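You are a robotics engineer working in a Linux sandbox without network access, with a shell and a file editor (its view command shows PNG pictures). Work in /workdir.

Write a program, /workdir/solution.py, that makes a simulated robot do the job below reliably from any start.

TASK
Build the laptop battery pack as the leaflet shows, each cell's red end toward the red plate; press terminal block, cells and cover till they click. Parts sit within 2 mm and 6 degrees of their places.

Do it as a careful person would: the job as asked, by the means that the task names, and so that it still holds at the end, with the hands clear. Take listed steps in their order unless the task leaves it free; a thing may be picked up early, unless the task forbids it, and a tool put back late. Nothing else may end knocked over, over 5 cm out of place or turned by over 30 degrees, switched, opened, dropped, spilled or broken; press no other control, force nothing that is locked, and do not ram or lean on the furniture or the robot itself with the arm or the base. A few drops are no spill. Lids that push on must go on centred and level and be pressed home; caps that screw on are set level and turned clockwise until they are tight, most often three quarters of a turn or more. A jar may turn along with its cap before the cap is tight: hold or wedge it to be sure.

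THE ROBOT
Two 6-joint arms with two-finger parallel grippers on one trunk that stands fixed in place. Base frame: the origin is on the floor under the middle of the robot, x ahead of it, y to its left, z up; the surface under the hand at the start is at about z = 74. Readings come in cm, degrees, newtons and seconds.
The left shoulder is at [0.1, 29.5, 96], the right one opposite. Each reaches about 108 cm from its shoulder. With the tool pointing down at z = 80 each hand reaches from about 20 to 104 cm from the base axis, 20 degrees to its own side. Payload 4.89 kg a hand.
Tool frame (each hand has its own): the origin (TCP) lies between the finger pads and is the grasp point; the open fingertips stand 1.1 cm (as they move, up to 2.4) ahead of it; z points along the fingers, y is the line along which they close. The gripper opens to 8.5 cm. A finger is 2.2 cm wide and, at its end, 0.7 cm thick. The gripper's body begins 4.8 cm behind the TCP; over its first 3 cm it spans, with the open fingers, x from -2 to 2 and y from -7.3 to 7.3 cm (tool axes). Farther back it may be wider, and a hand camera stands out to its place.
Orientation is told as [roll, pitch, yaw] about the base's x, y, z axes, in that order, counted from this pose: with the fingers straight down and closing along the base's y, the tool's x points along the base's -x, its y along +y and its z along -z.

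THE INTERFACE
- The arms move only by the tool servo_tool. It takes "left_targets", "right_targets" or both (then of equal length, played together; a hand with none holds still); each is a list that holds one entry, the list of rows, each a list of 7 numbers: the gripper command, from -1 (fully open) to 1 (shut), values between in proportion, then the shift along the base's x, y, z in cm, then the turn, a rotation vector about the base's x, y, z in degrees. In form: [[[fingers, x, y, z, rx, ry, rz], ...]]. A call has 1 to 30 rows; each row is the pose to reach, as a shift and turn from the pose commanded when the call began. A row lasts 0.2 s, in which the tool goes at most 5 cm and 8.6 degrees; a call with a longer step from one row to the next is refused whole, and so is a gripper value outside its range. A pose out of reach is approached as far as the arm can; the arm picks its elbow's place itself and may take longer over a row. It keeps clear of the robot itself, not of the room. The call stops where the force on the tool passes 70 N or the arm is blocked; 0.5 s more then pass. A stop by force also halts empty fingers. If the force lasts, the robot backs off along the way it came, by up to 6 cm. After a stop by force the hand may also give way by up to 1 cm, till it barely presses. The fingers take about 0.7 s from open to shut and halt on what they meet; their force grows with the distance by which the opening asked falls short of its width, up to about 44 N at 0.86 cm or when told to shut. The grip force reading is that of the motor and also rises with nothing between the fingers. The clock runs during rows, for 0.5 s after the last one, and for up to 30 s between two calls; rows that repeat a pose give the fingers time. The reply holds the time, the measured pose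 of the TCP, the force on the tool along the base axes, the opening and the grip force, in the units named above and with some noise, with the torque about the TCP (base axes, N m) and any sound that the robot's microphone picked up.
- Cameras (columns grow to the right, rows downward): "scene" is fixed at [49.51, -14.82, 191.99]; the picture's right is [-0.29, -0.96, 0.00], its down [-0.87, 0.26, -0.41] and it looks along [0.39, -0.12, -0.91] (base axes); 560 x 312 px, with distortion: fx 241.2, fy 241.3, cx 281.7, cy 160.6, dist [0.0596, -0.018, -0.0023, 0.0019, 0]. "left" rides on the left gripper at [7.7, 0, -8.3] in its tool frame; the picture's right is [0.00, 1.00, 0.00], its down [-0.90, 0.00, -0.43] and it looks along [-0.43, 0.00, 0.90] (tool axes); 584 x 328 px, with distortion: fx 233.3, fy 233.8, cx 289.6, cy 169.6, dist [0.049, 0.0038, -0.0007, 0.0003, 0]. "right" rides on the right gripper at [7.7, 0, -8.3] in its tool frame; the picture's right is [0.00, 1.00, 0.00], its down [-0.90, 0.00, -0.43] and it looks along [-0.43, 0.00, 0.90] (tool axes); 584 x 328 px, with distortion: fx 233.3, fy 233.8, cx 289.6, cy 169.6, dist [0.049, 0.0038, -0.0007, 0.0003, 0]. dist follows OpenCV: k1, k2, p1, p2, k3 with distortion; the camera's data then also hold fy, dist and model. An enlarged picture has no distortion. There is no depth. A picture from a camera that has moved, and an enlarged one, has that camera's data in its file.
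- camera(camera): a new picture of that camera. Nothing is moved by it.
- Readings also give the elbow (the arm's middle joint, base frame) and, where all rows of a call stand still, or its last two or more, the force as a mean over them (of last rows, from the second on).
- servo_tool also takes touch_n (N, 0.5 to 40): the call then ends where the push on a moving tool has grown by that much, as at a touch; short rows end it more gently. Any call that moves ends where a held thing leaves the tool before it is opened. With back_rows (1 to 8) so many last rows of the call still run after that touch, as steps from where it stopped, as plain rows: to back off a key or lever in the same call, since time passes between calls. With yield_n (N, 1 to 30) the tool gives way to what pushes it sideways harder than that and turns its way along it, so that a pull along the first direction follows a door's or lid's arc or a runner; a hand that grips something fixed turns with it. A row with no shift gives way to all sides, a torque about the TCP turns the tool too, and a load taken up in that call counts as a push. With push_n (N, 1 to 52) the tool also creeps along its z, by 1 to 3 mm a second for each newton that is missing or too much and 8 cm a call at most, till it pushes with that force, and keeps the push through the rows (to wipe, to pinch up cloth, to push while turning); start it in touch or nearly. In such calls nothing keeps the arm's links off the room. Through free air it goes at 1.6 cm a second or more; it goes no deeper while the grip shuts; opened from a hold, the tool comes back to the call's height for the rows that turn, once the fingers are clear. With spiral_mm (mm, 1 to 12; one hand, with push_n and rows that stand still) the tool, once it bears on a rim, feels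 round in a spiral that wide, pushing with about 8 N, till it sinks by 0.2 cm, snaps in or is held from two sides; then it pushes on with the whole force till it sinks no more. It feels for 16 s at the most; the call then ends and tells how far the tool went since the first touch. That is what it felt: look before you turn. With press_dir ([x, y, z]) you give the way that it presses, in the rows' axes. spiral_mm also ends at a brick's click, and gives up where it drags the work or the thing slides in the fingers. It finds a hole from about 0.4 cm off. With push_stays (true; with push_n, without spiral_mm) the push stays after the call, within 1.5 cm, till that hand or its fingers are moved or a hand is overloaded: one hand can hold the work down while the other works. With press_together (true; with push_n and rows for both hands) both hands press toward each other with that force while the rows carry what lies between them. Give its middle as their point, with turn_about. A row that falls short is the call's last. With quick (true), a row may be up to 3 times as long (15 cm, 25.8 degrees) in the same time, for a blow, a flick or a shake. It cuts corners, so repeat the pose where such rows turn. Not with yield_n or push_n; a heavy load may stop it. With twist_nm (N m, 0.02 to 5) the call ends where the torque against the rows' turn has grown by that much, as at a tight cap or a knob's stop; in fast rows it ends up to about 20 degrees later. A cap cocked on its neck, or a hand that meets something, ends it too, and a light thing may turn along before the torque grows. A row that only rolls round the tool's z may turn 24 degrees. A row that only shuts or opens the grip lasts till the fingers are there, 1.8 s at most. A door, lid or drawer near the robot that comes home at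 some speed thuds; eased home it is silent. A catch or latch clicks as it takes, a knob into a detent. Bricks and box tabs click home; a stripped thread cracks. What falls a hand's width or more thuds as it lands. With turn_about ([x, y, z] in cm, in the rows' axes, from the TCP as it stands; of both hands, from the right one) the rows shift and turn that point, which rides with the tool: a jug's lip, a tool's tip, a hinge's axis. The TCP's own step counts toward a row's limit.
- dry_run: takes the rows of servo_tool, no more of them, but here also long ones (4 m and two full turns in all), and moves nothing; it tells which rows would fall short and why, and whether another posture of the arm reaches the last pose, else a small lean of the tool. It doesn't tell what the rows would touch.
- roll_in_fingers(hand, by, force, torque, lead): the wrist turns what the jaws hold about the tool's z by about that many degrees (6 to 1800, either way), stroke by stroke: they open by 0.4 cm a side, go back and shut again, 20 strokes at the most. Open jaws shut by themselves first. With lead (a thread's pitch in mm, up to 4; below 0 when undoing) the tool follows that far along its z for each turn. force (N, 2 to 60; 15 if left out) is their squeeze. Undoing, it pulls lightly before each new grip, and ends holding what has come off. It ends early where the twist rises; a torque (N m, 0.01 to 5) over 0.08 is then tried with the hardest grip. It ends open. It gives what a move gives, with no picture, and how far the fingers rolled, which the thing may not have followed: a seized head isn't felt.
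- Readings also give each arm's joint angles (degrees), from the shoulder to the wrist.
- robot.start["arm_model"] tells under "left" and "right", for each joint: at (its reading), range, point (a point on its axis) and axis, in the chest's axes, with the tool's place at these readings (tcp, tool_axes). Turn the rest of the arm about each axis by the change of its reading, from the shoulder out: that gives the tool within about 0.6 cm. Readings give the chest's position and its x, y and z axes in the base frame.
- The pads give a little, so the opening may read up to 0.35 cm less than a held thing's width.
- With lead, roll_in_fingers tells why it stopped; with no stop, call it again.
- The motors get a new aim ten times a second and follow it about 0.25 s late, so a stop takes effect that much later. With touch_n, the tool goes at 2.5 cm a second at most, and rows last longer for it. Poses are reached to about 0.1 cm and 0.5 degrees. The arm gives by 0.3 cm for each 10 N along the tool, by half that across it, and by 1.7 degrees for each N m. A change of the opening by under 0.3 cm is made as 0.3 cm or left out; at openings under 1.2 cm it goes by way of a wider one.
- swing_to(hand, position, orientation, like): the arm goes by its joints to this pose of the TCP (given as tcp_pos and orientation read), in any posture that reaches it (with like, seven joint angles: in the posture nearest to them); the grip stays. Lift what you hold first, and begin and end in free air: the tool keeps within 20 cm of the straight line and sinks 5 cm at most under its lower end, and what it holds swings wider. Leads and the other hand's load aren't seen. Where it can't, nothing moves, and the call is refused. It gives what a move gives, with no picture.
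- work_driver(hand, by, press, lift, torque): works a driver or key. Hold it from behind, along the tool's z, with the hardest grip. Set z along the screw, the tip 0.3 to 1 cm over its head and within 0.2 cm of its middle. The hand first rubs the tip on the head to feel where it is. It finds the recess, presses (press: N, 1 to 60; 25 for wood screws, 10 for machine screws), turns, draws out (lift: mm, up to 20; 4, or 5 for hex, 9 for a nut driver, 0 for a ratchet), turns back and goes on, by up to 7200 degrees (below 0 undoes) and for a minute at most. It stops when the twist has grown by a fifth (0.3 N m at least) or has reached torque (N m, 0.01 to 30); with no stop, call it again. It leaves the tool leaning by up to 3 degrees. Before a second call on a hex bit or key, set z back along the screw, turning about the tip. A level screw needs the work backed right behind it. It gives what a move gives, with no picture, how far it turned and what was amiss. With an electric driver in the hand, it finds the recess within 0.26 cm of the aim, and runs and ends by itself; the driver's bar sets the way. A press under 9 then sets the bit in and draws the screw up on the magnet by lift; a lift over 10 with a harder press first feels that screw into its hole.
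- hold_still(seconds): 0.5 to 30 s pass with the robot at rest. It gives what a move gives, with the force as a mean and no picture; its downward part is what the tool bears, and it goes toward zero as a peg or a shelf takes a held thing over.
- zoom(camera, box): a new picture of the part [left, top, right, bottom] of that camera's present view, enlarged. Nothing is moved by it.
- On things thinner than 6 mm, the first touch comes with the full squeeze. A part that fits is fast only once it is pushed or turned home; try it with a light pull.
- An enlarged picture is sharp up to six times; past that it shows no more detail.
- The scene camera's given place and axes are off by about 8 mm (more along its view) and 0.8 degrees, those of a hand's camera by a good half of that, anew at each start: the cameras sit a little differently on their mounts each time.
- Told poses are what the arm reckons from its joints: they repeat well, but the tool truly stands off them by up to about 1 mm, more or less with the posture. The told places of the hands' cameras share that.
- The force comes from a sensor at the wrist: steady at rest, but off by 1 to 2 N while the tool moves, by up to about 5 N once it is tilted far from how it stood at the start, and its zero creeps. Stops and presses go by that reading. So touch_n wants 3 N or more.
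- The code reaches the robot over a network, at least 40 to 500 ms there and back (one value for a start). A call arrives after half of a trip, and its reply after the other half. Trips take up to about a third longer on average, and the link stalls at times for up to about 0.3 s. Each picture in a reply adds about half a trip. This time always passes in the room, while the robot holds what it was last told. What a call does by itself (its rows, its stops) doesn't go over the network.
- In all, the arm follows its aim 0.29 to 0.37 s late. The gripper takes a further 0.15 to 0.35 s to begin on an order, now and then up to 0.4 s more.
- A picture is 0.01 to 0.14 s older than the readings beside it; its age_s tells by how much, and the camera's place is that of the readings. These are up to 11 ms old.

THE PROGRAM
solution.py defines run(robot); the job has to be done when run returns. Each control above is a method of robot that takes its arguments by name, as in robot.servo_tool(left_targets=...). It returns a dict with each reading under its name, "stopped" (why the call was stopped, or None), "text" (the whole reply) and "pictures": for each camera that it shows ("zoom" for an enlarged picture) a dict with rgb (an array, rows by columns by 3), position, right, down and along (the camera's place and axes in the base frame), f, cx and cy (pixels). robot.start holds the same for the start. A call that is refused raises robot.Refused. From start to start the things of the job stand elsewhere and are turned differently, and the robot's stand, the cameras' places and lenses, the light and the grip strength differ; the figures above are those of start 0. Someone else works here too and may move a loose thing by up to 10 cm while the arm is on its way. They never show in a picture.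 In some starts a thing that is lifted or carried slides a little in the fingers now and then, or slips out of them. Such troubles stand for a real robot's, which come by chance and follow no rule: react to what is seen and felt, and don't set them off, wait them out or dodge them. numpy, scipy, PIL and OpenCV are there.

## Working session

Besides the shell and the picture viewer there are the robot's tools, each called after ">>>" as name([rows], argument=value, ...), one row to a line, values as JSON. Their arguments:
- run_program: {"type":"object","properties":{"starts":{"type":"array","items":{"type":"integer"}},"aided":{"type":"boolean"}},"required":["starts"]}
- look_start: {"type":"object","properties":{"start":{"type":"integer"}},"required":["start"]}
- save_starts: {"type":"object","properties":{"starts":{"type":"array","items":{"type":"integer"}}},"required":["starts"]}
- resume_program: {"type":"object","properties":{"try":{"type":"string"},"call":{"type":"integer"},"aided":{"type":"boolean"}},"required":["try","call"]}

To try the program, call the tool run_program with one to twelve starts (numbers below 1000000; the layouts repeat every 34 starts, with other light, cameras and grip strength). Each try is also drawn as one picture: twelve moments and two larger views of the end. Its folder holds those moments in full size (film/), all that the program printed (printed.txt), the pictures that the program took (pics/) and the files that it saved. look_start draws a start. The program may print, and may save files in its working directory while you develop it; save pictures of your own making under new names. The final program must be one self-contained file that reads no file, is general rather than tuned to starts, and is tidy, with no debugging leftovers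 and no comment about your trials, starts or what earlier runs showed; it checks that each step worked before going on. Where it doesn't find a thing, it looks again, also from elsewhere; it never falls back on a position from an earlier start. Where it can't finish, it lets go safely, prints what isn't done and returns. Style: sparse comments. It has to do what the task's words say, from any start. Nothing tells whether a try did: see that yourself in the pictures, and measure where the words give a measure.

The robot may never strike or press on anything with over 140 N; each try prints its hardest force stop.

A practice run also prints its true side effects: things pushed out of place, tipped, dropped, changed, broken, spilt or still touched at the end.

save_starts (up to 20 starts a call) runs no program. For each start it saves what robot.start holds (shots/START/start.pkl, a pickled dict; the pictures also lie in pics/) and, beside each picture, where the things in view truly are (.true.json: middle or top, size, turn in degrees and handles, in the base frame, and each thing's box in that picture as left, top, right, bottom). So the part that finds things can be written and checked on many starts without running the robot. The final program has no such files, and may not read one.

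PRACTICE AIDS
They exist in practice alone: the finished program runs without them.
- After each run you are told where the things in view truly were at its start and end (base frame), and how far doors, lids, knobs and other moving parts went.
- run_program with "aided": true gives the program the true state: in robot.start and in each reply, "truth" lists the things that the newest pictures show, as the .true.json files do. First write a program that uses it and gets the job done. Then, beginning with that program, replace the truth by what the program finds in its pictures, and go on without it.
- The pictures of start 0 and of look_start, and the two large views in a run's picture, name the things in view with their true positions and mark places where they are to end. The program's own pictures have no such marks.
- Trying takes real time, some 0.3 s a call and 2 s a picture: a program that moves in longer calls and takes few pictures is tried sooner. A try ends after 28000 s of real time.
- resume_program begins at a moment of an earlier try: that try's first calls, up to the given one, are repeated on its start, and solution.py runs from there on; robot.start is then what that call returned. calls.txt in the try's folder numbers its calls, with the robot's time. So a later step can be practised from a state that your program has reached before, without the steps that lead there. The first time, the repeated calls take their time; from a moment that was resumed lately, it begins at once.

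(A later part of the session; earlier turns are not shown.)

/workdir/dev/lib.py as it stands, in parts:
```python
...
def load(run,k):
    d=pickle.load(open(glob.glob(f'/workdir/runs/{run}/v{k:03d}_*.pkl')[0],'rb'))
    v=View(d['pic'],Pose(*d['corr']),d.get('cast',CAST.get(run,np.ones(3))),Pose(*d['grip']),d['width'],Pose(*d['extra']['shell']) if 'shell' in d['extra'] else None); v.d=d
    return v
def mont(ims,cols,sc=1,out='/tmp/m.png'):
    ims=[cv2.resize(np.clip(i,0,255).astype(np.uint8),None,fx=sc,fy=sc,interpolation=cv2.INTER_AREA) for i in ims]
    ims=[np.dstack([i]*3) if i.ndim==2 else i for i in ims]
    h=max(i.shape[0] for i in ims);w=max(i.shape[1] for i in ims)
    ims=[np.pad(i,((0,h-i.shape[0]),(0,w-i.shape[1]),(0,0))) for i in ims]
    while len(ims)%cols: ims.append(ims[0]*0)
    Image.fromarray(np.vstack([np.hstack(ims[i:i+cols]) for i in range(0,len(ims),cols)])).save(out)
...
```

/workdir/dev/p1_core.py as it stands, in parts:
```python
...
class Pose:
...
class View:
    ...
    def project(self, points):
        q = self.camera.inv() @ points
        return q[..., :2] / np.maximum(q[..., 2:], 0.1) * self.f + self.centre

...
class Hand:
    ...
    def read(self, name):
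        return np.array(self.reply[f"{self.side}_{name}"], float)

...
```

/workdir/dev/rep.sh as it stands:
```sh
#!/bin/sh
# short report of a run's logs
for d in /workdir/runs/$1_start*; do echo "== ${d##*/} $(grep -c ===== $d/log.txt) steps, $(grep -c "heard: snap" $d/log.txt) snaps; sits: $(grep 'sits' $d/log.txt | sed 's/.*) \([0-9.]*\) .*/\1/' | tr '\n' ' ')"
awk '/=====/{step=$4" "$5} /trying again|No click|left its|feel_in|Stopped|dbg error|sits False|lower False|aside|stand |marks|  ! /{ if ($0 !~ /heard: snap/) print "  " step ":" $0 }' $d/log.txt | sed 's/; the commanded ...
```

>>> run_program(starts=[69,70,71,72,75,76,77,80,81,82,83,86])

```text
start 69: the program ran to its end; ended at 644 s after 374 calls; force stops 0; side effects: none; picture: runs/031_start69/film.png
truly, at the start (base frame, cm): blue minus plate middle [57.9, -9.7, 75.4], turned -94.0 degrees; yellow link plate middle [57.4, -16.1, 75.4], turned -94.0 degrees; yellow link plate middle [58.1, -6.5, 75.4], turned -94.0 degrees; red plus plate middle [57.6, -12.9, 75.4], turned -94.0 degrees; protection board middle [58.3, -3.3, 75.3], turned -4.0 degrees; white terminal block middle [72.5, -1.7, 74.7], turned 58.0 degrees; lithium cell middle [60.4, -34.5, 75.4], turned -77.0 degrees; lithium cell middle [62.4, -57.7, 74.9], turned 155.0 degrees; lithium cell middle [70.3, -53.3, 74.9], turned -73.0 degrees; lithium cell middle [52.7, -30.6, 74.9], turned 101.0 degrees; lithium cell middle [50.1, -45.4, 74.9], turned -34.0 degrees; lithium cell middle [82.1, -43.8, 74.9], turned -89.0 degrees; battery pack cover middle [83.2, -19.6, 74.6], turned -97.0 degrees; cell cradle middle [60.0, -36.0, 74.5], turned -90.0 degrees; slotted parts stand middle [57.9, -9.7, 74.5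], turned -94.0 degrees; wireless card middle [38.0, -73.0, 90.1], turned -83.0 degrees
truly, at the end (base frame, cm): blue minus plate middle [72.2, -11.5, 75.5], turned -90.0 degrees; yellow link plate middle [72.1, -25.5, 75.5], turned -90.0 degrees; yellow link plate middle [72.1, -18.5, 75.5], turned -90.0 degrees; red plus plate middle [72.1, -32.5, 75.5], turned -90.0 degrees; protection board middle [74.7, -22.0, 75.5], turned 90.0 degrees; white terminal block middle [72.6, -34.7, 75.4], turned -90.0 degrees; lithium cell middle [73.2, -29.0, 75.6], turned -90.0 degrees; lithium cell middle [71.0, -22.0, 75.6], turned -90.0 degrees; lithium cell middle [73.2, -22.0, 75.6], turned -90.0 degrees; lithium cell middle [71.0, -29.0, 75.6], turned -90.0 degrees; battery pack cover middle [72.6, -23.0, 76.1], turned -90.0 degrees; battery pack shell middle [72.6, -23.0, 75.2], turned -90.0 degrees; cell cradle middle [60.0, -36.0, 74.5], turned -90.0 degrees; battery leaflet middle [101.6, -28.8, 87.3], turned -98.0 degrees; slotted parts stand middle [57.9, -9.7, 74.5], turned -94.0 degrees
The battery pack is built.

start 70: the program ran to its end; ended at 733 s after 369 calls; force stops 0; side effects: none; picture: runs/031_start70/film.png
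truly, at the start (base frame, cm): blue minus plate middle [67.3, -13.3, 75.4], turned -74.0 degrees; yellow link plate middle [69.1, -19.5, 75.4], turned -74.0 degrees; yellow link plate middle [66.4, -10.3, 75.4], turned -74.0 degrees; red plus plate middle [68.2, -16.4, 75.4], turned -74.0 degrees; protection board middle [65.5, -7.2, 75.3], turned 16.0 degrees; white terminal block middle [62.3, 0.2, 74.7], turned -137.0 degrees; lithium cell middle [58.8, -23.0, 74.9], turned -97.0 degrees; lithium cell middle [81.4, -41.8, 74.9], turned -85.0 degrees; lithium cell middle [77.9, -44.2, 74.9], turned 61.0 degrees; lithium cell middle [68.7, -53.8, 74.9], turned 170.0 degrees; lithium cell middle [65.0, -46.0, 75.5], turned -25.0 degrees; lithium cell middle [59.0, -34.6, 74.9], turned -95.0 degrees; battery pack cover middle [91.4, -37.3, 74.6], turned 90.0 degrees; slotted parts stand middle [67.3, -13.3, 74.5], turned -74.0 degrees; laptop drive middle [27.0, -60.0, 90.3], turned -83.0 degrees; cell cradle middle [66.9, -37.2, 74.5], turned -93.0 degrees
truly, at the end (base frame, cm): blue minus plate middle [77.2, -11.4, 75.5], turned -90.0 degrees; yellow link plate middle [77.1, -25.5, 75.5], turned -90.0 degrees; yellow link plate middle [77.2, -18.4, 75.5], turned -90.0 degrees; red plus plate middle [77.2, -32.5, 75.5], turned -90.0 degrees; protection board middle [79.8, -22.0, 75.5], turned -90.0 degrees; white terminal block middle [77.6, -34.7, 75.4], turned -90.0 degrees; lithium cell middle [78.2, -14.9, 75.6], turned -90.0 degrees; lithium cell middle [76.0, -28.9, 75.6], turned -91.0 degrees; lithium cell middle [76.0, -21.9, 75.6], turned -90.0 degrees; lithium cell middle [76.0, -14.9, 75.6], turned -90.0 degrees; lithium cell middle [78.2,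 -28.9, 75.6], turned -90.0 degrees; lithium cell middle [78.2, -21.9, 75.6], turned -90.0 degrees; battery pack cover middle [77.6, -22.9, 76.1], turned -90.0 degrees; battery pack shell middle [77.6, -22.9, 75.2], turned -90.0 degrees; slotted parts stand middle [67.3, -13.3, 74.5], turned -73.0 degrees; cell cradle middle [66.9, -37.2, 74.5], turned -93.0 degrees
The battery pack is built.

start 71: the program ran to its end; ended at 862 s after 440 calls; force stops 0; side effects: none; picture: runs/031_start71/film.png
truly, at the start (base frame, cm): blue minus plate middle [73.8, -13.9, 75.4], turned -99.0 degrees; yellow link plate middle [72.8, -20.3, 75.4], turned -99.0 degrees; yellow link plate middle [74.3, -10.8, 75.4], turned -99.0 degrees; red plus plate middle [73.3, -17.1, 75.4], turned -99.0 degrees; protection board middle [74.8, -7.6, 75.3], turned -9.0 degrees; white terminal block middle [63.0, -32.4, 74.7], turned -69.0 degrees; lithium cell middle [86.0, -55.4, 74.9], turned -129.0 degrees; lithium cell middle [87.5, -46.2, 74.9], turned 94.0 degrees; lithium cell middle [81.7, -47.4, 74.9], turned -81.0 degrees; lithium cell middle [62.6, -47.4, 74.9], turned 92.0 degrees; lithium cell middle [74.2, -35.7, 75.4], turned -164.0 degrees; lithium cell middle [65.5, -26.6, 74.9], turned -27.0 degrees; battery pack cover middle [94.5, -41.3, 74.6], turned 90.0 degrees; laptop drive middle [32.0, -65.0, 90.3], turned -83.0 degrees; laptop drive middle [22.0, -65.0, 90.3], turned -90.0 degrees; slotted parts stand middle [73.8, -13.9, 74.5], turned -99.0 degrees
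truly, at the end (base frame, cm): blue minus plate middle [82.2, -16.5, 75.5], turned -90.0 degrees; yellow link plate middle [82.1, -23.5, 75.5], turned -90.0 degrees; yellow link plate middle [82.1, -30.5, 75.5], turned -90.0 degrees; red plus plate middle [82.1, -37.5, 75.5], turned -90.0 degrees; protection board middle [84.7, -27.0, 75.5], turned 90.0 degrees; white terminal block middle [82.6, -39.8, 75.4], turned -90.0 degrees; lithium cell middle [81.0, -27.0, 75.6], turned -90.0 degrees; lithium cell middle [81.0, -34.0, 75.6], turned -90.0 degrees; lithium cell middle [81.0, -20.0, 75.6], turned -90.0 degrees; lithium cell middle [83.2, -34.0, 75.6], turned -90.0 degrees; lithium cell middle [83.2, -27.0, 75.6], turned -90.0 degrees; battery pack cover middle [82.6, -28.0, 76.1], turned -90.0 degrees; battery pack shell middle [82.6, -28.0, 75.2], turned -90.0 degrees; slotted parts stand middle [73.8, -13.9, 74.5], turned -99.0 degrees; cell cradle middle [70.0, -41.0, 74.5], turned -90.0 degrees; battery leaflet middle [111.3, -33.9, 87.3], turned -91.0 degrees
the link plate slipped out of the fingers - trying again
the cell slipped out of the fingers - trying again
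the cell slipped out of the fingers - trying again
The battery pack is built.

start 72: the program ran to its end; ended at 730 s after 375 calls; force stops 0; side effects: none; picture: runs/031_start72/film.png
truly, at the start (base frame, cm): blue minus plate middle [74.6, -5.9, 75.4], turned -89.0 degrees; yellow link plate middle [74.7, -12.3, 75.4], turned -89.0 degrees; yellow link plate middle [74.5, -2.7, 75.4], turned -89.0 degrees; red plus plate middle [74.6, -9.1, 75.4], turned -89.0 degrees; protection board middle [74.5, 0.5, 75.3], turned 1.0 degrees; white terminal block middle [80.7, -44.6, 74.7], turned -148.0 degrees; lithium cell middle [69.7, -37.6, 75.4], turned -83.0 degrees; lithium cell middle [64.3, -29.0, 75.2], turned 46.0 degrees; lithium cell middle [66.0, -8.4, 74.9], turned 117.0 degrees; lithium cell middle [76.4, -53.8, 74.9], turned -28.0 degrees; lithium cell middle [67.0, -54.2, 74.9], turned -168.0 degrees; lithium cell middle [88.7, -47.1, 74.9], turned -77.0 degrees; battery pack cover middle [93.1, -12.5, 74.6], turned -98.0 degrees; laptop drive middle [32.0, -60.0, 90.3], turned -83.0 degrees; cell cradle middle [70.0, -36.0, 74.5], turned -90.0 degrees; laptop drive middle [22.0, -60.0, 90.3], turned -90.0 degrees
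truly, at the end (base frame, cm): blue minus plate middle [82.2, -11.5, 75.5], turned -90.0 degrees; yellow link plate middle [82.1, -25.5, 75.5], turned -90.0 degrees; yellow link plate middle [82.1, -18.5, 75.5], turned -90.0 degrees; red plus plate middle [82.1, -32.6, 75.5], turned -90.0 degrees; protection board middle [84.7, -22.0, 75.5], turned 90.0 degrees; white terminal block middle [82.6, -34.8, 75.4], turned -90.0 degrees; lithium cell middle [81.0, -15.0, 75.6], turned -90.0 degrees; lithium cell middle [83.2, -15.0, 75.6], turned -90.0 degrees; lithium cell middle [83.2, -22.0, 75.6], turned -90.0 degrees; lithium cell middle [81.0, -22.0, 75.6], turned -90.0 degrees; lithium cell middle [83.2, -29.0, 75.6], turned -90.0 degrees; lithium cell middle [81.0, -29.0, 75.6], turned -90.0 degrees; battery pack cover middle [82.6, -23.0, 76.1], turned -90.0 degrees; battery pack shell middle [82.6, -23.0, 75.2], turned -90.0 degrees; cell cradle middle [70.0, -36.0, 74.5], turned -90.0 degrees; slotted parts stand middle [74.6, -5.9, 74.5], turned -89.0 degrees
the cell slipped out of the fingers - trying again
The battery pack is built.

start 75: the program ran to its end; ended at 692 s after 383 calls; force stops 0; side effects: none; picture: runs/031_start75/film.png
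truly, at the start (base frame, cm): blue minus plate middle [69.9, -11.2, 75.4], turned -92.0 degrees; yellow link plate middle [69.6, -17.6, 75.4], turned -92.0 degrees; yellow link plate middle [70.0, -8.0, 75.4], turned -92.0 degrees; red plus plate middle [69.8, -14.4, 75.4], turned -92.0 degrees; protection board middle [70.1, -4.8, 75.3], turned -2.0 degrees; white terminal block middle [56.2, -34.5, 74.7], turned 117.0 degrees; lithium cell middle [63.1, -45.7, 75.4], turned 81.0 degrees; lithium cell middle [68.9, -38.8, 75.3], turned -4.0 degrees; lithium cell middle [59.6, -14.0, 74.9], turned 146.0 degrees; lithium cell middle [61.6, -22.3, 74.9], turned -175.0 degrees; lithium cell middle [84.4, -46.4, 74.9], turned 106.0 degrees; lithium cell middle [75.5, -47.3, 74.9], turned -145.0 degrees; battery pack cover middle [87.1, -18.5, 74.6], turned 92.0 degrees; wireless card middle [43.0, -73.0, 90.1], turned -83.0 degrees; cell cradle middle [64.5, -36.6, 74.5], turned -95.0 degrees; laptop drive middle [27.0, -60.0, 90.3], turned -83.0 degrees
truly, at the end (base frame, cm): blue minus plate middle [77.1, -11.5, 75.5], turned -90.0 degrees; yellow link plate middle [77.1, -25.6, 75.5], turned -90.0 degrees; yellow link plate middle [77.1, -18.5, 75.5], turned -91.0 degrees; red plus plate middle [77.1, -32.6, 75.5], turned -90.0 degrees; protection board middle [79.7, -22.0, 75.5], turned -90.0 degrees; lithium cell middle [76.0, -15.0, 75.6], turned -90.0 degrees; lithium cell middle [78.2, -15.0, 75.6], turned -90.0 degrees; lithium cell middle [78.2, -22.0, 75.6], turned -90.0 degrees; lithium cell middle [76.0, -29.0, 75.6], turned -90.0 degrees; battery pack cover middle [77.6, -23.0, 76.1], turned -90.0 degrees; battery pack shell middle [77.6, -23.0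, 75.2], turned -90.0 degrees; slotted parts stand middle [69.9, -11.1, 74.5], turned -92.0 degrees; battery leaflet middle [106.2, -25.1, 87.3], turned -86.0 degrees; cell cradle middle [64.5, -36.6, 74.5], turned -95.0 degrees
No click was heard from the terminal block, though it lies at its full depth.
The battery pack is built.

start 76: the program ran to its end; ended at 883 s after 406 calls; force stops 0; side effects: none; picture: runs/031_start76/film.png
truly, at the start (base frame, cm): blue minus plate middle [58.1, -9.3, 75.4], turned -90.0 degrees; yellow link plate middle [58.2, -15.7, 75.4], turned -90.0 degrees; yellow link plate middle [58.1, -6.1, 75.4], turned -90.0 degrees; red plus plate middle [58.2, -12.5, 75.4], turned -90.0 degrees; protection board middle [58.1, -2.9, 75.3], turned 0.0 degrees; white terminal block middle [73.7, -28.0, 74.7], turned 44.0 degrees; lithium cell middle [55.2, -24.1, 75.4], turned -1.0 degrees; lithium cell middle [48.3, -34.7, 75.2], turned -17.0 degrees; lithium cell middle [56.7, -53.5, 74.9], turned -146.0 degrees; lithium cell middle [48.0, -17.1, 74.9], turned 125.0 degrees; lithium cell middle [71.9, -39.7, 74.9], turned -177.0 degrees; lithium cell middle [54.8, -41.1, 75.4], turned -1.0 degrees; battery pack cover middle [81.6, -18.7, 74.6], turned -92.0 degrees; cell cradle middle [55.0, -32.5, 74.5], turned -91.0 degrees; wireless card middle [33.0, -73.0, 90.1], turned -83.0 degrees; slotted parts stand middle [58.1, -9.3, 74.5], turned -90.0 degrees
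truly, at the end (base frame, cm): blue minus plate middle [67.1, -11.5, 75.5], turned -90.0 degrees; yellow link plate middle [67.2, -25.5, 75.5], turned -89.0 degrees; yellow link plate middle [67.2, -18.5, 75.5], turned -90.0 degrees; red plus plate middle [67.1, -32.5, 75.5], turned -89.0 degrees; protection board middle [69.7, -22.0, 75.5], turned -90.0 degrees; white terminal block middle [67.6, -34.8, 75.4], turned -90.0 degrees; lithium cell middle [66.0, -15.0, 75.6], turned -90.0 degrees; lithium cell middle [68.2, -15.0, 75.6], turned -90.0 degrees; lithium cell middle [68.2, -22.0, 75.6], turned -90.0 degrees; lithium cell middle [66.0, -29.0, 75.6], turned -90.0 degrees; lithium cell middle [68.2, -29.0, 75.6], turned -90.0 degrees; battery pack cover middle [67.6, -23.0, 76.1], turned -90.0 degrees; battery pack shell middle [67.6, -23.0, 75.2], turned -90.0 degrees; cell cradle middle [55.0, -32.6, 74.5], turned -91.0 degrees; slotted parts stand middle [58.1, -9.3, 74.5], turned -90.0 degrees; battery leaflet middle [98.0, -26.7, 87.3], turned -94.0 degrees
the protection board slipped out of the fingers - trying again
The battery pack is built.

start 77: the program ran to its end; ended at 749 s after 366 calls; force stops 0; side effects: none; picture: runs/031_start77/film.png
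truly, at the start (base frame, cm): blue minus plate middle [67.1, -8.7, 75.4], turned -75.0 degrees; yellow link plate middle [68.8, -14.9, 75.4], turned -75.0 degrees; yellow link plate middle [66.2, -5.6, 75.4], turned -75.0 degrees; red plus plate middle [67.9, -11.8, 75.4], turned -75.0 degrees; protection board middle [65.4, -2.5, 75.3], turned 15.0 degrees; white terminal block middle [64.1, -20.5, 74.7], turned 153.0 degrees; lithium cell middle [69.6, -24.0, 74.9], turned -55.0 degrees; lithium cell middle [64.9, -52.5, 74.9], turned 126.0 degrees; lithium cell middle [56.8, -34.8, 74.9], turned -57.0 degrees; lithium cell middle [87.8, -27.1, 74.9], turned -137.0 degrees; lithium cell middle [58.5, -18.5, 74.9], turned -113.0 degrees; lithium cell middle [88.5, -39.5, 74.9], turned 176.0 degrees; battery pack cover middle [88.6, -7.6, 74.6], turned -88.0 degrees; cell cradle middle [65.0, -36.0, 74.5], turned -90.0 degrees; laptop drive middle [27.0, -60.0, 90.3], turned -83.0 degrees; slotted parts stand middle [67.1, -8.7, 74.5], turned -75.0 degrees
truly, at the end (base frame, cm): blue minus plate middle [77.2, -11.5, 75.5], turned -90.0 degrees; yellow link plate middle [77.2, -18.5, 75.5], turned -90.0 degrees; yellow link plate middle [77.1, -25.5, 75.5], turned -90.0 degrees; red plus plate middle [77.1, -32.5, 75.5], turned -90.0 degrees; protection board middle [79.7, -22.0, 75.5], turned 90.0 degrees; white terminal block middle [77.6, -34.7, 75.4], turned -90.0 degrees; lithium cell middle [76.0, -15.0, 75.6], turned -90.0 degrees; lithium cell middle [78.2, -15.0, 75.6], turned -90.0 degrees; lithium cell middle [76.0, -22.0, 75.6], turned -90.0 degrees; lithium cell middle [78.2, -22.0, 75.6], turned -90.0 degrees; lithium cell middle [76.0,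 -29.0, 75.6], turned -90.0 degrees; battery pack cover middle [77.6, -23.0, 76.1], turned -90.0 degrees; battery pack shell middle [77.6, -23.0, 75.2], turned -90.0 degrees; battery leaflet middle [103.6, -19.4, 87.3], turned -89.0 degrees; slotted parts stand middle [67.1, -8.7, 74.5], turned -75.0 degrees; cell cradle middle [65.0, -36.0, 74.5], turned -90.0 degrees
The battery pack is built.

start 80: the program ran to its end; ended at 713 s after 405 calls; force stops 0; side effects: none; picture: runs/031_start80/film.png
truly, at the start (base frame, cm): blue minus plate middle [42.2, -7.0, 75.4], turned -96.0 degrees; yellow link plate middle [41.6, -13.3, 75.4], turned -96.0 degrees; yellow link plate middle [42.6, -3.8, 75.4], turned -96.0 degrees; red plus plate middle [41.9, -10.1, 75.4], turned -96.0 degrees; protection board middle [42.9, -0.6, 75.3], turned -6.0 degrees; white terminal block middle [53.8, -1.2, 74.7], turned 83.0 degrees; lithium cell middle [39.0, -19.6, 74.9], turned -27.0 degrees; lithium cell middle [63.0, -14.5, 74.9], turned 54.0 degrees; lithium cell middle [32.1, -33.2, 74.9], turned -77.0 degrees; lithium cell middle [52.9, -45.3, 74.9], turned -127.0 degrees; lithium cell middle [33.3, -10.9, 74.9], turned 56.0 degrees; lithium cell middle [50.6, -45.1, 74.9], turned 55.0 degrees; battery pack cover middle [64.3, -38.1, 74.6], turned -78.0 degrees; slotted parts stand middle [42.2, -7.0, 74.5], turned -96.0 degrees; battery pack shell middle [52.5, -23.0, 75.2], turned -90.0 degrees; cell cradle middle [40.0, -36.0, 74.5], turned -90.0 degrees
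truly, at the end (base frame, cm): blue minus plate middle [52.1, -11.5, 75.5], turned -90.0 degrees; yellow link plate middle [52.1, -25.5, 75.5], turned -90.0 degrees; yellow link plate middle [52.1, -18.5, 75.5], turned -90.0 degrees; red plus plate middle [52.1, -32.5, 75.5], turned -89.0 degrees; protection board middle [54.8, -21.9, 75.5], turned -90.0 degrees; white terminal block middle [52.6, -34.7, 75.4], turned -90.0 degrees; lithium cell middle [53.2, -29.0, 75.6], turned -91.0 degrees; lithium cell middle [51.0, -29.0, 75.6], turned -90.0 degrees; lithium cell middle [53.2, -15.0, 75.6], turned -91.0 degrees; lithium cell middle [51.0, -22.0, 75.6], turned -90.0 degrees; lithium cell middle [53.2, -22.0, 75.6], turned -91.0 degrees; lithium cell middle [51.0, -15.0, 75.6], turned -90.0 degrees; battery pack cover middle [52.6, -23.0, 76.1], turned -90.0 degrees; battery pack shell middle [52.6, -23.0, 75.2], turned -90.0 degrees; cell cradle middle [40.0, -36.0, 74.5], turned -90.0 degrees; slotted parts stand middle [42.2, -7.0, 74.5], turned -96.0 degrees
The battery pack is built.

start 81: the program ran to its end; ended at 644 s after 369 calls; force stops 0; side effects: none; picture: runs/031_start81/film.png
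truly, at the start (base frame, cm): blue minus plate middle [72.0, -8.6, 75.4], turned -83.0 degrees; yellow link plate middle [72.8, -14.9, 75.4], turned -83.0 degrees; yellow link plate middle [71.6, -5.4, 75.4], turned -83.0 degrees; red plus plate middle [72.4, -11.7, 75.4], turned -83.0 degrees; protection board middle [71.2, -2.2, 75.3], turned 7.0 degrees; white terminal block middle [92.8, -37.8, 74.7], turned 106.0 degrees; lithium cell middle [62.7, -24.2, 74.9], turned -91.0 degrees; lithium cell middle [62.6, -36.1, 74.9], turned -98.0 degrees; lithium cell middle [67.2, -21.9, 74.9], turned 97.0 degrees; lithium cell middle [87.9, -44.8, 74.9], turned -115.0 degrees; lithium cell middle [69.9, -34.8, 75.4], turned -110.0 degrees; lithium cell middle [74.9, -56.4, 74.9], turned 155.0 degrees; battery pack cover middle [94.0, -20.1, 74.6], turned -76.0 degrees; wireless card middle [48.0, -73.0, 90.1], turned -83.0 degrees; laptop drive middle [32.0, -60.0, 90.3], turned -83.0 degrees; wireless card middle [43.0, -73.0, 90.1], turned -90.0 degrees
truly, at the end (base frame, cm): blue minus plate middle [82.1, -11.5, 75.5], turned -90.0 degrees; yellow link plate middle [82.2, -25.4, 75.5], turned -90.0 degrees; yellow link plate middle [82.1, -18.5, 75.5], turned -90.0 degrees; red plus plate middle [82.2, -32.5, 75.5], turned -90.0 degrees; protection board middle [84.7, -21.9, 75.5], turned -90.0 degrees; white terminal block middle [82.6, -34.7, 75.4], turned -90.0 degrees; lithium cell middle [83.2, -22.0, 75.6], turned -90.0 degrees; lithium cell middle [83.2, -15.0, 75.6], turned -90.0 degrees; lithium cell middle [83.2, -29.0, 75.6], turned -90.0 degrees; lithium cell middle [81.0, -29.0, 75.6], turned -90.0 degrees; lithium cell middle [81.0, -15.0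, 75.6], turned -90.0 degrees; battery pack cover middle [82.6, -23.0, 76.1], turned -90.0 degrees; battery pack shell middle [82.6, -23.0, 75.2], turned -90.0 degrees; slotted parts stand middle [72.0, -8.6, 74.5], turned -83.0 degrees; cell cradle middle [70.2, -36.3, 74.5], turned -93.0 degrees; battery leaflet middle [114.8, -20.2, 87.3], turned -92.0 degrees
The battery pack is built.

start 82: the program ran to its end; ended at 673 s after 373 calls; force stops 0; side effects: none; picture: runs/031_start82/film.png
truly, at the start (base frame, cm): blue minus plate middle [62.8, -8.3, 75.4], turned -79.0 degrees; yellow link plate middle [64.1, -14.6, 75.4], turned -79.0 degrees; yellow link plate middle [62.2, -5.2, 75.4], turned -79.0 degrees; red plus plate middle [63.5, -11.4, 75.4], turned -79.0 degrees; protection board middle [61.6, -2.0, 75.3], turned 11.0 degrees; white terminal block middle [72.0, -53.4, 74.7], turned -160.0 degrees; lithium cell middle [75.5, -47.0, 74.9], turned 82.0 degrees; lithium cell middle [54.2, -11.0, 74.9], turned -96.0 degrees; lithium cell middle [65.5, -28.1, 74.9], turned -90.0 degrees; lithium cell middle [59.7, -29.5, 75.4], turned 93.0 degrees; lithium cell middle [51.8, -22.8, 74.9], turned -107.0 degrees; lithium cell middle [51.8, -35.0, 74.9], turned -98.0 degrees; battery pack cover middle [83.1, -22.7, 74.6], turned -86.0 degrees; wireless card middle [38.0, -73.0, 90.1], turned -83.0 degrees; laptop drive middle [22.0, -60.0, 90.3], turned -83.0 degrees; wireless card middle [33.0, -73.0, 90.1], turned -90.0 degrees
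truly, at the end (base frame, cm): blue minus plate middle [72.2, -11.5, 75.5], turned -90.0 degrees; yellow link plate middle [72.2, -18.6, 75.5], turned -90.0 degrees; yellow link plate middle [72.2, -25.5, 75.5], turned -90.0 degrees; red plus plate middle [72.2, -32.5, 75.5], turned -89.0 degrees; protection board middle [74.7, -22.1, 75.5], turned -90.0 degrees; white terminal block middle [72.6, -34.8, 75.4], turned -90.0 degrees; lithium cell middle [71.0, -29.0, 75.6], turned -90.0 degrees; lithium cell middle [73.2, -29.0, 75.6], turned -90.0 degrees; lithium cell middle [71.0, -22.0, 75.6], turned -90.0 degrees; lithium cell middle [71.0, -15.0, 75.6], turned -90.0 degrees; lithium cell middle [73.2, -22.0, 75.6], turned -90.0 degrees; lithium cell middle [73.2, -15.0, 75.6], turned -90.0 degrees; battery pack cover middle [72.6, -23.0, 76.1], turned -90.0 degrees; battery pack shell middle [72.6, -23.0, 75.2], turned -90.0 degrees; slotted parts stand middle [62.8, -8.3, 74.5], turned -79.0 degrees; cell cradle middle [61.2, -36.6, 74.5], turned -85.0 degrees
The battery pack is built.

start 83: the program ran to its end; ended at 655 s after 366 calls; force stops 0; side effects: none; picture: runs/031_start83/film.png
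truly, at the start (base frame, cm): blue minus plate middle [57.5, -9.0, 75.4], turned -104.0 degrees; yellow link plate middle [56.0, -15.2, 75.4], turned -104.0 degrees; yellow link plate middle [58.3, -5.9, 75.4], turned -104.0 degrees; red plus plate middle [56.8, -12.1, 75.4], turned -104.0 degrees; protection board middle [59.1, -2.8, 75.3], turned -14.0 degrees; white terminal block middle [57.1, -22.4, 74.7], turned -102.0 degrees; lithium cell middle [75.6, -48.2, 74.9], turned 166.0 degrees; lithium cell middle [60.5, -55.7, 74.9], turned -177.0 degrees; lithium cell middle [78.4, -41.5, 74.9], turned -26.0 degrees; lithium cell middle [52.3, -33.9, 74.9], turned -131.0 degrees; lithium cell middle [65.9, -35.2, 74.9], turned -84.0 degrees; lithium cell middle [60.0, -44.6, 75.4], turned 0.0 degrees; battery pack cover middle [81.7, -14.7, 74.6], turned -80.0 degrees; cell cradle middle [60.0, -36.0, 74.5], turned -90.0 degrees; wireless card middle [38.0, -73.0, 90.1], turned -83.0 degrees; wireless card middle [33.0, -73.0, 90.1], turned -90.0 degrees
truly, at the end (base frame, cm): blue minus plate middle [72.2, -11.5, 75.5], turned -90.0 degrees; yellow link plate middle [72.1, -25.5, 75.5], turned -90.0 degrees; yellow link plate middle [72.2, -18.5, 75.5], turned -90.0 degrees; red plus plate middle [72.2, -32.6, 75.5], turned -89.0 degrees; protection board middle [74.7, -22.1, 75.5], turned 90.0 degrees; white terminal block middle [72.6, -34.8, 75.4], turned -90.0 degrees; lithium cell middle [71.0, -22.0, 75.6], turned -90.0 degrees; lithium cell middle [71.0, -29.0, 75.6], turned -90.0 degrees; lithium cell middle [73.2, -15.0, 75.6], turned -90.0 degrees; lithium cell middle [71.0, -15.0, 75.6], turned -90.0 degrees; lithium cell middle [73.2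, -22.0, 75.6], turned -90.0 degrees; battery pack cover middle [72.6, -23.0, 76.1], turned -90.0 degrees; battery pack shell middle [72.6, -23.0, 75.2], turned -90.0 degrees; cell cradle middle [60.0, -36.0, 74.5], turned -90.0 degrees; battery leaflet middle [102.3, -24.6, 87.3], turned -98.0 degrees; slotted parts stand middle [57.5, -9.0, 74.5], turned -104.0 degrees
The battery pack is built.

start 86: the program ran to its end; ended at 736 s after 403 calls; force stops 0; side effects: none; picture: runs/031_start86/film.png
truly, at the start (base frame, cm): blue minus plate middle [53.1, -17.2, 75.4], turned -84.0 degrees; yellow link plate middle [53.7, -23.6, 75.4], turned -84.0 degrees; yellow link plate middle [52.7, -14.0, 75.4], turned -84.0 degrees; red plus plate middle [53.4, -20.4, 75.4], turned -84.0 degrees; protection board middle [52.4, -10.8, 75.3], turned 6.0 degrees; white terminal block middle [70.0, -13.8, 74.7], turned -1.0 degrees; lithium cell middle [44.3, -26.6, 74.9], turned 50.0 degrees; lithium cell middle [41.9, -41.0, 74.9], turned -72.0 degrees; lithium cell middle [69.7, -55.6, 74.9], turned -148.0 degrees; lithium cell middle [53.1, -47.0, 75.4], turned -176.0 degrees; lithium cell middle [61.5, -52.5, 74.9], turned 176.0 degrees; lithium cell middle [53.6, -31.7, 74.9], turned 132.0 degrees; battery pack cover middle [75.4, -31.0, 74.6], turned 77.0 degrees; slotted parts stand middle [53.1, -17.2, 74.5], turned -84.0 degrees; cell cradle middle [49.4, -45.4, 74.5], turned -90.0 degrees; battery pack shell middle [62.5, -33.0, 75.2], turned -90.0 degrees
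truly, at the end (base frame, cm): blue minus plate middle [62.1, -21.6, 75.5], turned -90.0 degrees; yellow link plate middle [62.1, -35.5, 75.5], turned -90.0 degrees; yellow link plate middle [62.2, -28.5, 75.5], turned -90.0 degrees; red plus plate middle [62.1, -42.6, 75.5], turned -90.0 degrees; protection board middle [64.8, -32.1, 75.5], turned -90.0 degrees; white terminal block middle [62.6, -44.8, 75.4], turned -91.0 degrees; lithium cell middle [63.2, -25.0, 75.6], turned -90.0 degrees; lithium cell middle [63.2, -32.0, 75.6], turned -90.0 degrees; lithium cell middle [61.0, -39.0, 75.6], turned -90.0 degrees; lithium cell middle [63.2, -39.0, 75.6], turned -90.0 degrees; lithium cell middle [61.0, -32.0, 75.6], turned -91.0 degrees; lithium cell middle [61.0, -25.0, 75.6], turned -90.0 degrees; battery pack cover middle [62.6, -33.0, 76.1], turned -90.0 degrees; battery pack shell middle [62.6, -33.0, 75.2], turned -90.0 degrees; cell cradle middle [49.4, -45.4, 74.5], turned -90.0 degrees; slotted parts stand middle [53.1, -17.2, 74.5], turned -84.0 degrees
the link plate slipped out of the fingers - trying again
the cell slipped out of the fingers - trying again
The battery pack is built.
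```

```bash
cd /workdir && dev/rep.sh 031 130 | grep -v "feel_in shift" | head -60; awk '/===== 5/,/===== 6/' runs/031_start75/log.txt | cut -c1-220
```

```text
== 031_start69 13 steps, 8 snaps; sits: 0.86 0.68 0.80 0.80 0.56 0.84 0.86 0.71 0.59 0.88 0.84 0.78 0.82 
== 031_start70 13 steps, 8 snaps; sits: 0.80 0.69 0.83 0.89 0.56 1.00 0.86 0.77 0.70 0.83 0.90 0.74 0.75 
 :[51 v10] ! early touch 0.92 [0.2 0.5 1.2] [-0.08 -0.04 0.04]
== 031_start71 13 steps, 8 snaps; sits: 0.90 0.77 0.80 0.90 0.58 1.00 0.97 0.88 0.86 0.83 0.99 0.74 0.85 
 :[51 v10] ! early touch 0.92 [-0.1 -0.8 0.1] [ 0.15 -0.02 -0.01]
 2 link: ! [176] row 10 (right hand): the held thing left the tool []
 2 link:the link plate slipped out of the fingers - trying again
 8 cell: ! [522] row 6 (right hand): the held thing left the tool []
 8 cell:the cell slipped out of the fingers - trying again
 8 cell: ! [561] row 4 (right hand): the held thing left the tool []
 8 cell:the cell slipped out of the fingers - trying again
 12 cover:[826 v96] ! jiggle sank 0.39
== 031_start72 13 steps, 8 snaps; sits: 0.89 0.81 0.89 0.87 0.62 1.00 0.83 0.88 0.87 0.87 0.88 0.78 0.83 
 11 cell: ! [595] row 14 (right hand): the held thing left the tool []
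 11 cell:the cell slipped out of the fingers - trying again
== 031_start75 13 steps, 7 snaps; sits: 0.89 0.78 0.83 0.80 0.60 0.78 0.94 0.84 0.75 0.88 0.99 0.90 0.83 
 5 terminal:No click was heard from the terminal block, though it lies at its full depth.
== 031_start76 13 steps, 8 snaps; sits: 0.86 0.61 0.81 0.88 0.56 1.00 0.77 0.70 0.72 0.81 0.91 0.84 0.81 
 :[55 v10] ! early touch 0.93 [ 0. -0.1 -0.1] [0.03 0.01 0.01]
 4 protection: ! [289] row 27 (right hand): the held thing left the tool []
 4 protection:the protection board slipped out of the fingers - trying again
 12 cover:[843 v81] ! jiggle sank 0.44
== 031_start77 13 steps, 8 snaps; sits: 0.89 0.76 0.90 0.87 0.58 1.00 0.81 0.74 0.77 0.88 0.91 0.86 0.77 
 :[51 v10] ! early touch 0.92 [ 0.5 -0.7 1.6] [0.07 0.06 0.01]
== 031_start80 13 steps, 8 snaps; sits: 0.89 0.86 0.83 0.84 0.82 0.86 0.71 0.64 0.65 0.93 0.86 0.80 0.74 
 :[46 v10] ! early touch 0.92 [-0.3 -0.3 0.6] [ 0.07 -0.07 0.01]
 9 cell:[470 v58] hold (-0.00 0.25 1.51 | 0.0 0.0 -90.0) open 7.90 aside yaw -35
 9 cell:[489 v58] aside (20.44 -4.29 0.28 | 0.0 0.0 180.0)
 12 cover:[679 v74] ! jiggle sank 0.28
== 031_start81 13 steps, 8 snaps; sits: 0.90 0.70 0.90 0.89 0.57 1.00 0.97 0.91 0.88 0.96 0.97 0.87 0.79 
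 :[45 v10] ! early touch 0.92 [0.3 0. 1.1] [0.02 0.02 0.01]
== 031_start82 13 steps, 8 snaps; sits: 0.80 0.80 0.81 0.84 0.55 0.98 0.78 0.72 0.68 0.83 0.86 0.75 0.74 
 10 cell: marks 1 (0.11 0.02 0.00 | 0.0 0.0 0.1) []
== 031_start83 13 steps, 8 snaps; sits: 0.83 0.78 0.87 0.90 0.57 1.00 0.87 0.81 0.84 0.94 0.94 0.80 0.84 
 :[47 v10] ! early touch 0.92 [-0.1 -0.2 1. ] [ 0.01 -0.01 0.01]
== 031_start86 13 steps, 8 snaps; sits: 0.87 0.72 0.76 0.84 0.58 0.82 0.86 0.74 0.84 0.97 0.91 0.88 0.73 
 :[46 v10] ! early touch 0.91 [0.3 0.4 0.6] [-0.05 0.02 0.01]
 3 link: ! [204] row 11 (right hand): the held thing left the tool []
 3 link:the link plate slipped out of the fingers - trying again
 6 cell: ! [378] row 7 (right hand): the held thing left the tool []
 6 cell:the cell slipped out of the fingers - trying again
 6 cell: marks 2 (0.11 0.04 0.00 | 0.0 0.0 -0.0) []
[253 v39] ===== 5 terminal block
[257 v40]  rec1 (12.44 -20.82 0.05 | 0.4 -0.3 -62.9) 1.18 
[268 v41]  rec2 (12.42 -20.82 0.07 | 0.1 -0.2 -62.8) 1.17 
[268 v41]  hold (-0.00 0.00 2.66 | 0.0 0.0 -90.0) open 4.00 fit yaw 117
[277 v41]  taken 2.58
      route [ 12. -21.] [13. -6.] [13. -5.] [13.  0.]
[286 v42]  inhand (0.00 -0.01 0.00 | -0.0 -0.0 -0.0) 
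[308 v42]  feel_in shift 0.65 0.05
[309 v42]  lower True (0.08 0.06 0.19 | 0.0 0.3 0.3) [0.  1.9 0.4]
      press 26 z 3.94 [-7.1 -0.2 25.6] [-0.14  0.29  0.02]
[320 v42]  pressed 0.05
      press 38 z 3.93 [-11.4   1.   38.8] [-0.27  0.31 -0.05]
[327 v42]  pressed 0.04
No click was heard from the terminal block, though it lies at its full depth.
[328 v43]  sits True (0.12 -0.03 0.00 | -0.5 0.1 1.3) 0.78 
[328 v43] ===== 6 cell
```

View /workdir/runs/031_start75/film.png

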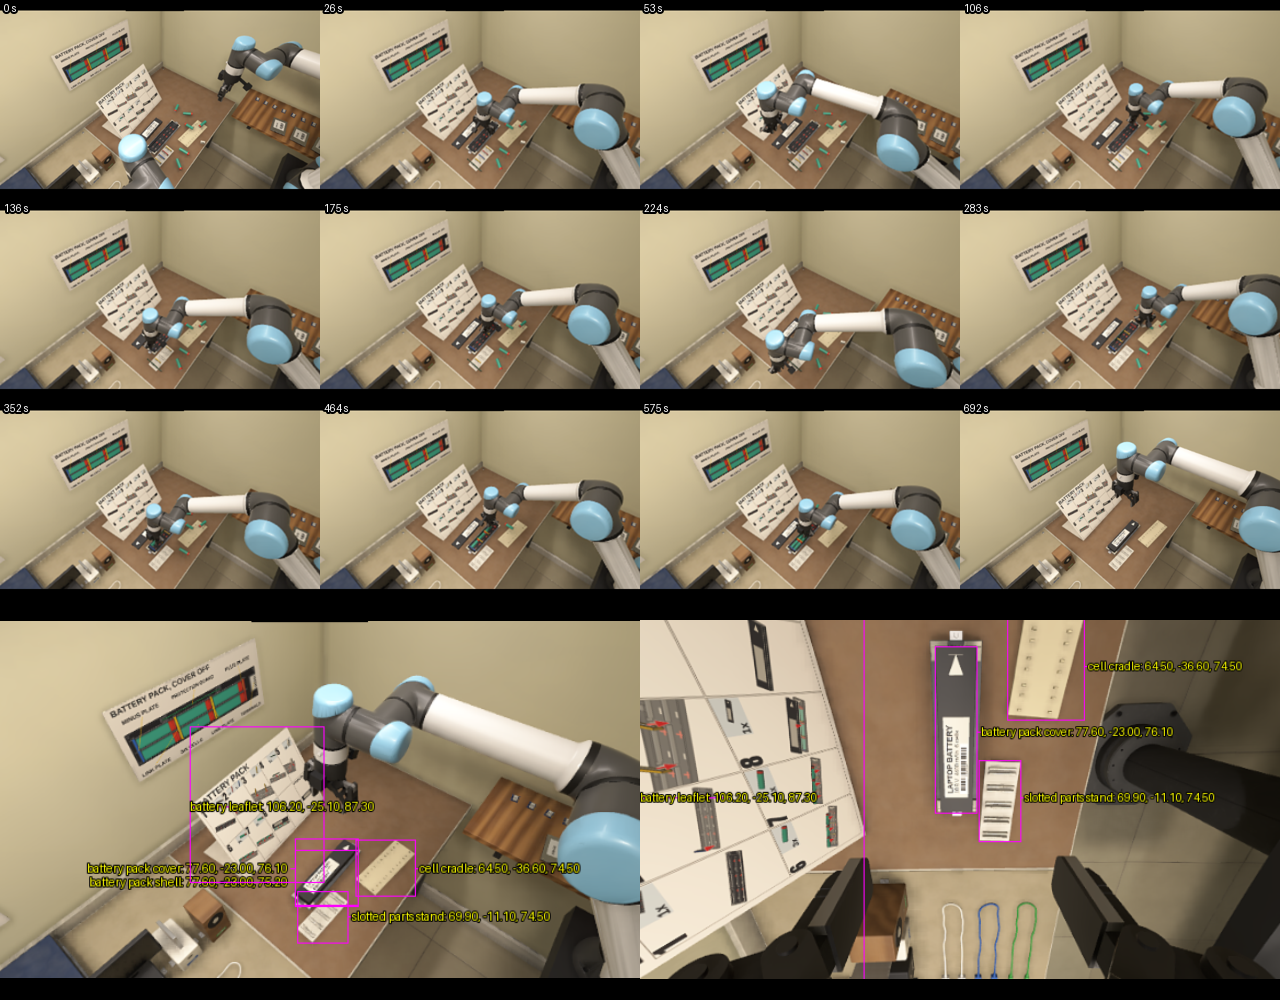

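```bash
cd /workdir && cat dev/lib.py | head -60; ls runs/031_start75 | head -80 | tr '\n' ' '; grep -h -A12 "===== 5" runs/031_start*/log.txt | grep -E "lower|pressed|press [0-9]|feel_in" | cut -c1-120 | head -70
```

```text
import sys,glob,pickle,os
import numpy as np,cv2
from PIL import Image
for f in ('p1_core','p2_see','p3_work'):
    if os.path.exists(f'/workdir/dev/{f}.py'): exec(open(f'/workdir/dev/{f}.py').read())
np.set_printoptions(precision=2, suppress=True, linewidth=160)
Pose.__repr__ = lambda s: "(%.2f %.2f %.2f | %.1f %.1f %.1f)" % (*s.p, *Rotation.from_matrix(s.R).as_euler('xyz',degrees=True))
CAST={k:np.array(v)/(1.01,1,1.02) for k,v in {'008_start12':(1.06,1,.96),'008_start0':(.98,1,1.02),'008_start3':(1.05,1,.92),'008_start16':(1.09,1,.95),'006_start5':(1.04,1,.94)}.items()}
def load(run,k):
    d=pickle.load(open(glob.glob(f'/workdir/runs/{run}/v{k:03d}_*.pkl')[0],'rb'))
    v=View(d['pic'],Pose(*d['corr']),d.get('cast',CAST.get(run,np.ones(3))),Pose(*d['grip']),d['width'],Pose(*d['extra']['shell']) if 'shell' in d['extra'] else None); v.d=d
    return v
def mont(ims,cols,sc=1,out='/tmp/m.png'):
    ims=[cv2.resize(np.clip(i,0,255).astype(np.uint8),None,fx=sc,fy=sc,interpolation=cv2.INTER_AREA) for i in ims]
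    ims=[np.dstack([i]*3) if i.ndim==2 else i for i in ims]
    h=max(i.shape[0] for i in ims);w=max(i.shape[1] for i in ims)
    ims=[np.pad(i,((0,h-i.shape[0]),(0,w-i.shape[1]),(0,0))) for i in ims]
    while len(ims)%cols: ims.append(ims[0]*0)
    Image.fromarray(np.vstack([np.hstack(ims[i:i+cols]) for i in range(0,len(ims),cols)])).save(out)
def draw(v,part,pose,reach=0.12,im=None):
    im=np.ascontiguousarray(np.clip(v.rgb,0,255).astype(np.uint8)) if im is None else im
    pts,n,c=find_edges(v,part,pose,reach)
    miss=np.abs(((pose@pts-v.camera.p)*n).sum(1))
    for p,ci,m in zip(v.project(pose@pts),c,miss):
        cv2.circle(im,(int(p[0]*8),int(p[1]*8)),10,(255,0,255) if ci==0 else (0,0,255) if m>.06 else (255,255,255) if ci<1 else (0,255,255),-1,cv2.LINE_AA,3)
    return im
NAMES={'red plus plate':(RED,90),'blue minus plate':(BLUE,90),'yellow link plate':(LINK,90),'protection board':(BOARD,0),'white terminal block':(BLOCK,90),'lithium cell':(CELL,0),'battery pack cover':(COVER,0)}
def truths(T,name):
    return [at(*t['centre'],t['yaw']+NAMES[name][1]) for t in T if t['name']==name]
calls.txt film film.png log.txt pics printed.txt solution.py v001_find_shell.pkl v002_find_shell.pkl v003_calibrate.pkl v004_calibrate.pkl v005_calibrate.pkl v006_calibrate.pkl v007_calibrate.pkl v008_calibrate.pkl v009_calibrate.pkl v010_calibrate.pkl v011_survey.pkl v012_survey.pkl v013_survey.pkl v014_survey.pkl v015_examine.pkl v016_examine.pkl v017_approach.pkl v018_insert.pkl v019_sits.pkl v020_examine.pkl v021_examine.pkl v022_approach.pkl v023_insert.pkl v024_sits.pkl v025_examine.pkl v026_examine.pkl v027_approach.pkl v028_insert.pkl v029_sits.pkl v030_examine.pkl v031_examine.pkl v032_approach.pkl v033_insert.pkl v034_sits.pkl v035_examine.pkl v036_examine.pkl v037_approach.pkl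 v038_insert.pkl v039_sits.pkl v040_examine.pkl v041_approach.pkl v042_insert.pkl v043_sits.pkl v044_examine.pkl v045_approach.pkl v046_insert.pkl v047_sits.pkl v048_examine.pkl v049_approach.pkl v050_insert.pkl v051_sits.pkl v052_examine.pkl v053_approach.pkl v054_insert.pkl v055_sits.pkl v056_examine.pkl v057_examine.pkl v058_approach.pkl v059_insert.pkl v060_sits.pkl v061_examine.pkl v062_approach.pkl v063_insert.pkl v064_sits.pkl v065_examine.pkl v066_approach.pkl v067_insert.pkl v068_sits.pkl v069_inspect.pkl v070_examine.pkl v071_approach.pkl v072_insert.pkl v073_sits.pkl [289 v42]  lower True (0.08 -0.02 0.10 | -0.2 0.3 0.3) [0.5 0.7 1.3]
      press 26 z 3.76 [-6.2  0.6 26.2] [-0.14  0.33  0.01]
[298 v42]  pressed -0.13
[336 v42]  lower True (-0.01 0.04 0.03 | -0.0 -0.2 -0.2) [0.7 0.4 0.8]
      press 26 z 3.76 [-6.7 -0.1 25.4] [-0.02  0.26  0.06]
[348 v42]  pressed -0.13
[383 v50]  feel_in shift 1.2000000000000002 -0.05
[390 v50]  lower True (0.01 -0.05 0.06 | 0.0 -0.0 -0.3) [-0.2 -0.4  1.1]
      press 26 z 3.78 [-5.3 -1.6 26.7] [0.09 0.21 0.03]
[401 v50]  pressed -0.11
[323 v42]  lower True (-0.04 0.00 0.09 | -0.0 0.1 0.2) [0.3 0.  0.1]
      press 26 z 3.77 [-7.2 -0.1 25.6] [0.   0.22 0.02]
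[335 v42]  pressed -0.12
[308 v42]  feel_in shift 0.65 0.05
[309 v42]  lower True (0.08 0.06 0.19 | 0.0 0.3 0.3) [0.  1.9 0.4]
      press 26 z 3.94 [-7.1 -0.2 25.6] [-0.14  0.29  0.02]
[320 v42]  pressed 0.05
      press 38 z 3.93 [-11.4   1.   38.8] [-0.27  0.31 -0.05]
[327 v42]  pressed 0.04
[420 v50]  lower True (-0.02 0.05 0.14 | -0.2 0.2 -0.1) [0.9 0.1 0.8]
      press 26 z 3.75 [-4.8 -0.5 25.2] [0.07 0.21 0.06]
[432 v50]  pressed -0.14
[326 v42]  lower True (-0.00 0.00 0.06 | -0.1 -0.3 0.1) [-0.1  0.1  0.8]
      press 26 z 3.76 [-7.9 -0.8 27.1] [0.09 0.14 0.03]
[337 v42]  pressed -0.13
[305 v42]  feel_in shift 1.2000000000000002 -0.05
[311 v42]  lower True (0.05 0.02 0.10 | -0.4 0.2 0.1) [ 0.1 -0.4  0.2]
      press 26 z 3.76 [-4.4  0.2 24.5] [-0.04  0.28  0.  ]
[321 v42]  pressed -0.13
[294 v42]  lower True (-0.05 -0.02 0.12 | -0.1 0.0 0.1) [ 0.5 -0.1  1.5]
      press 26 z 3.76 [-7.7 -0.2 25.6] [ 0.01  0.17 -0.01]
[304 v42]  pressed -0.13
[305 v42]  lower True (-0.07 -0.02 0.09 | 0.3 -0.0 0.1) [-0.8  0.3  1. ]
      press 26 z 3.78 [-7.6  0.4 26.1] [-0.12  0.12  0.  ]
[316 v42]  pressed -0.11
[294 v42]  lower True (-0.02 0.00 0.09 | -0.3 0.3 0.1) [-0.1 -0.1  0.5]
      press 26 z 3.77 [-7.6 -0.3 24.8] [0.04 0.13 0.04]
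[304 v42]  pressed -0.12
[352 v49]  lower True (0.05 -0.04 0.03 | 0.2 -0.1 -0.2) [-0.5  0.3  0.5]
      press 26 z 3.74 [-5.6  1.  26.4] [0.04 0.13 0.06]
[363 v49]  pressed -0.15
```

```bash
cd /workdir && cat > /tmp/v.py <<'E'
exec(open('/workdir/dev/lib.py').read())
ims=[]
for run,k in (('031_start75',42),('031_start75',43),('031_start77',42),('031_start77',43)):
    v=load(run,k); sh=Pose(*v.d['extra']['shell'])
    c=v.project(sh@np.array([12.75,0.475,1.0 if k==43 else 2.5]))
    s=v.f/np.linalg.norm(v.camera.p-sh@np.array([12.75,0.475,1.0]))*3.2
    M=np.array([[s/200,0,c[0]-s],[0,s/200,c[1]-s]])
    ims.append(cv2.warpAffine(v.rgb,M,(400,400),flags=cv2.INTER_CUBIC|cv2.WARP_INVERSE_MAP))
mont(ims,4)
E
python3 /tmp/v.py; grep -h -A14 "===== 5" runs/0[23]*_start*/log.txt | grep -E "pressed" | awk '{print $NF}' | sort -n | uniq -c
```

```text
      1 -0.17
      4 -0.15
      3 -0.14
      8 -0.13
      4 -0.12
      5 -0.11
      1 0.04
      1 0.05
```

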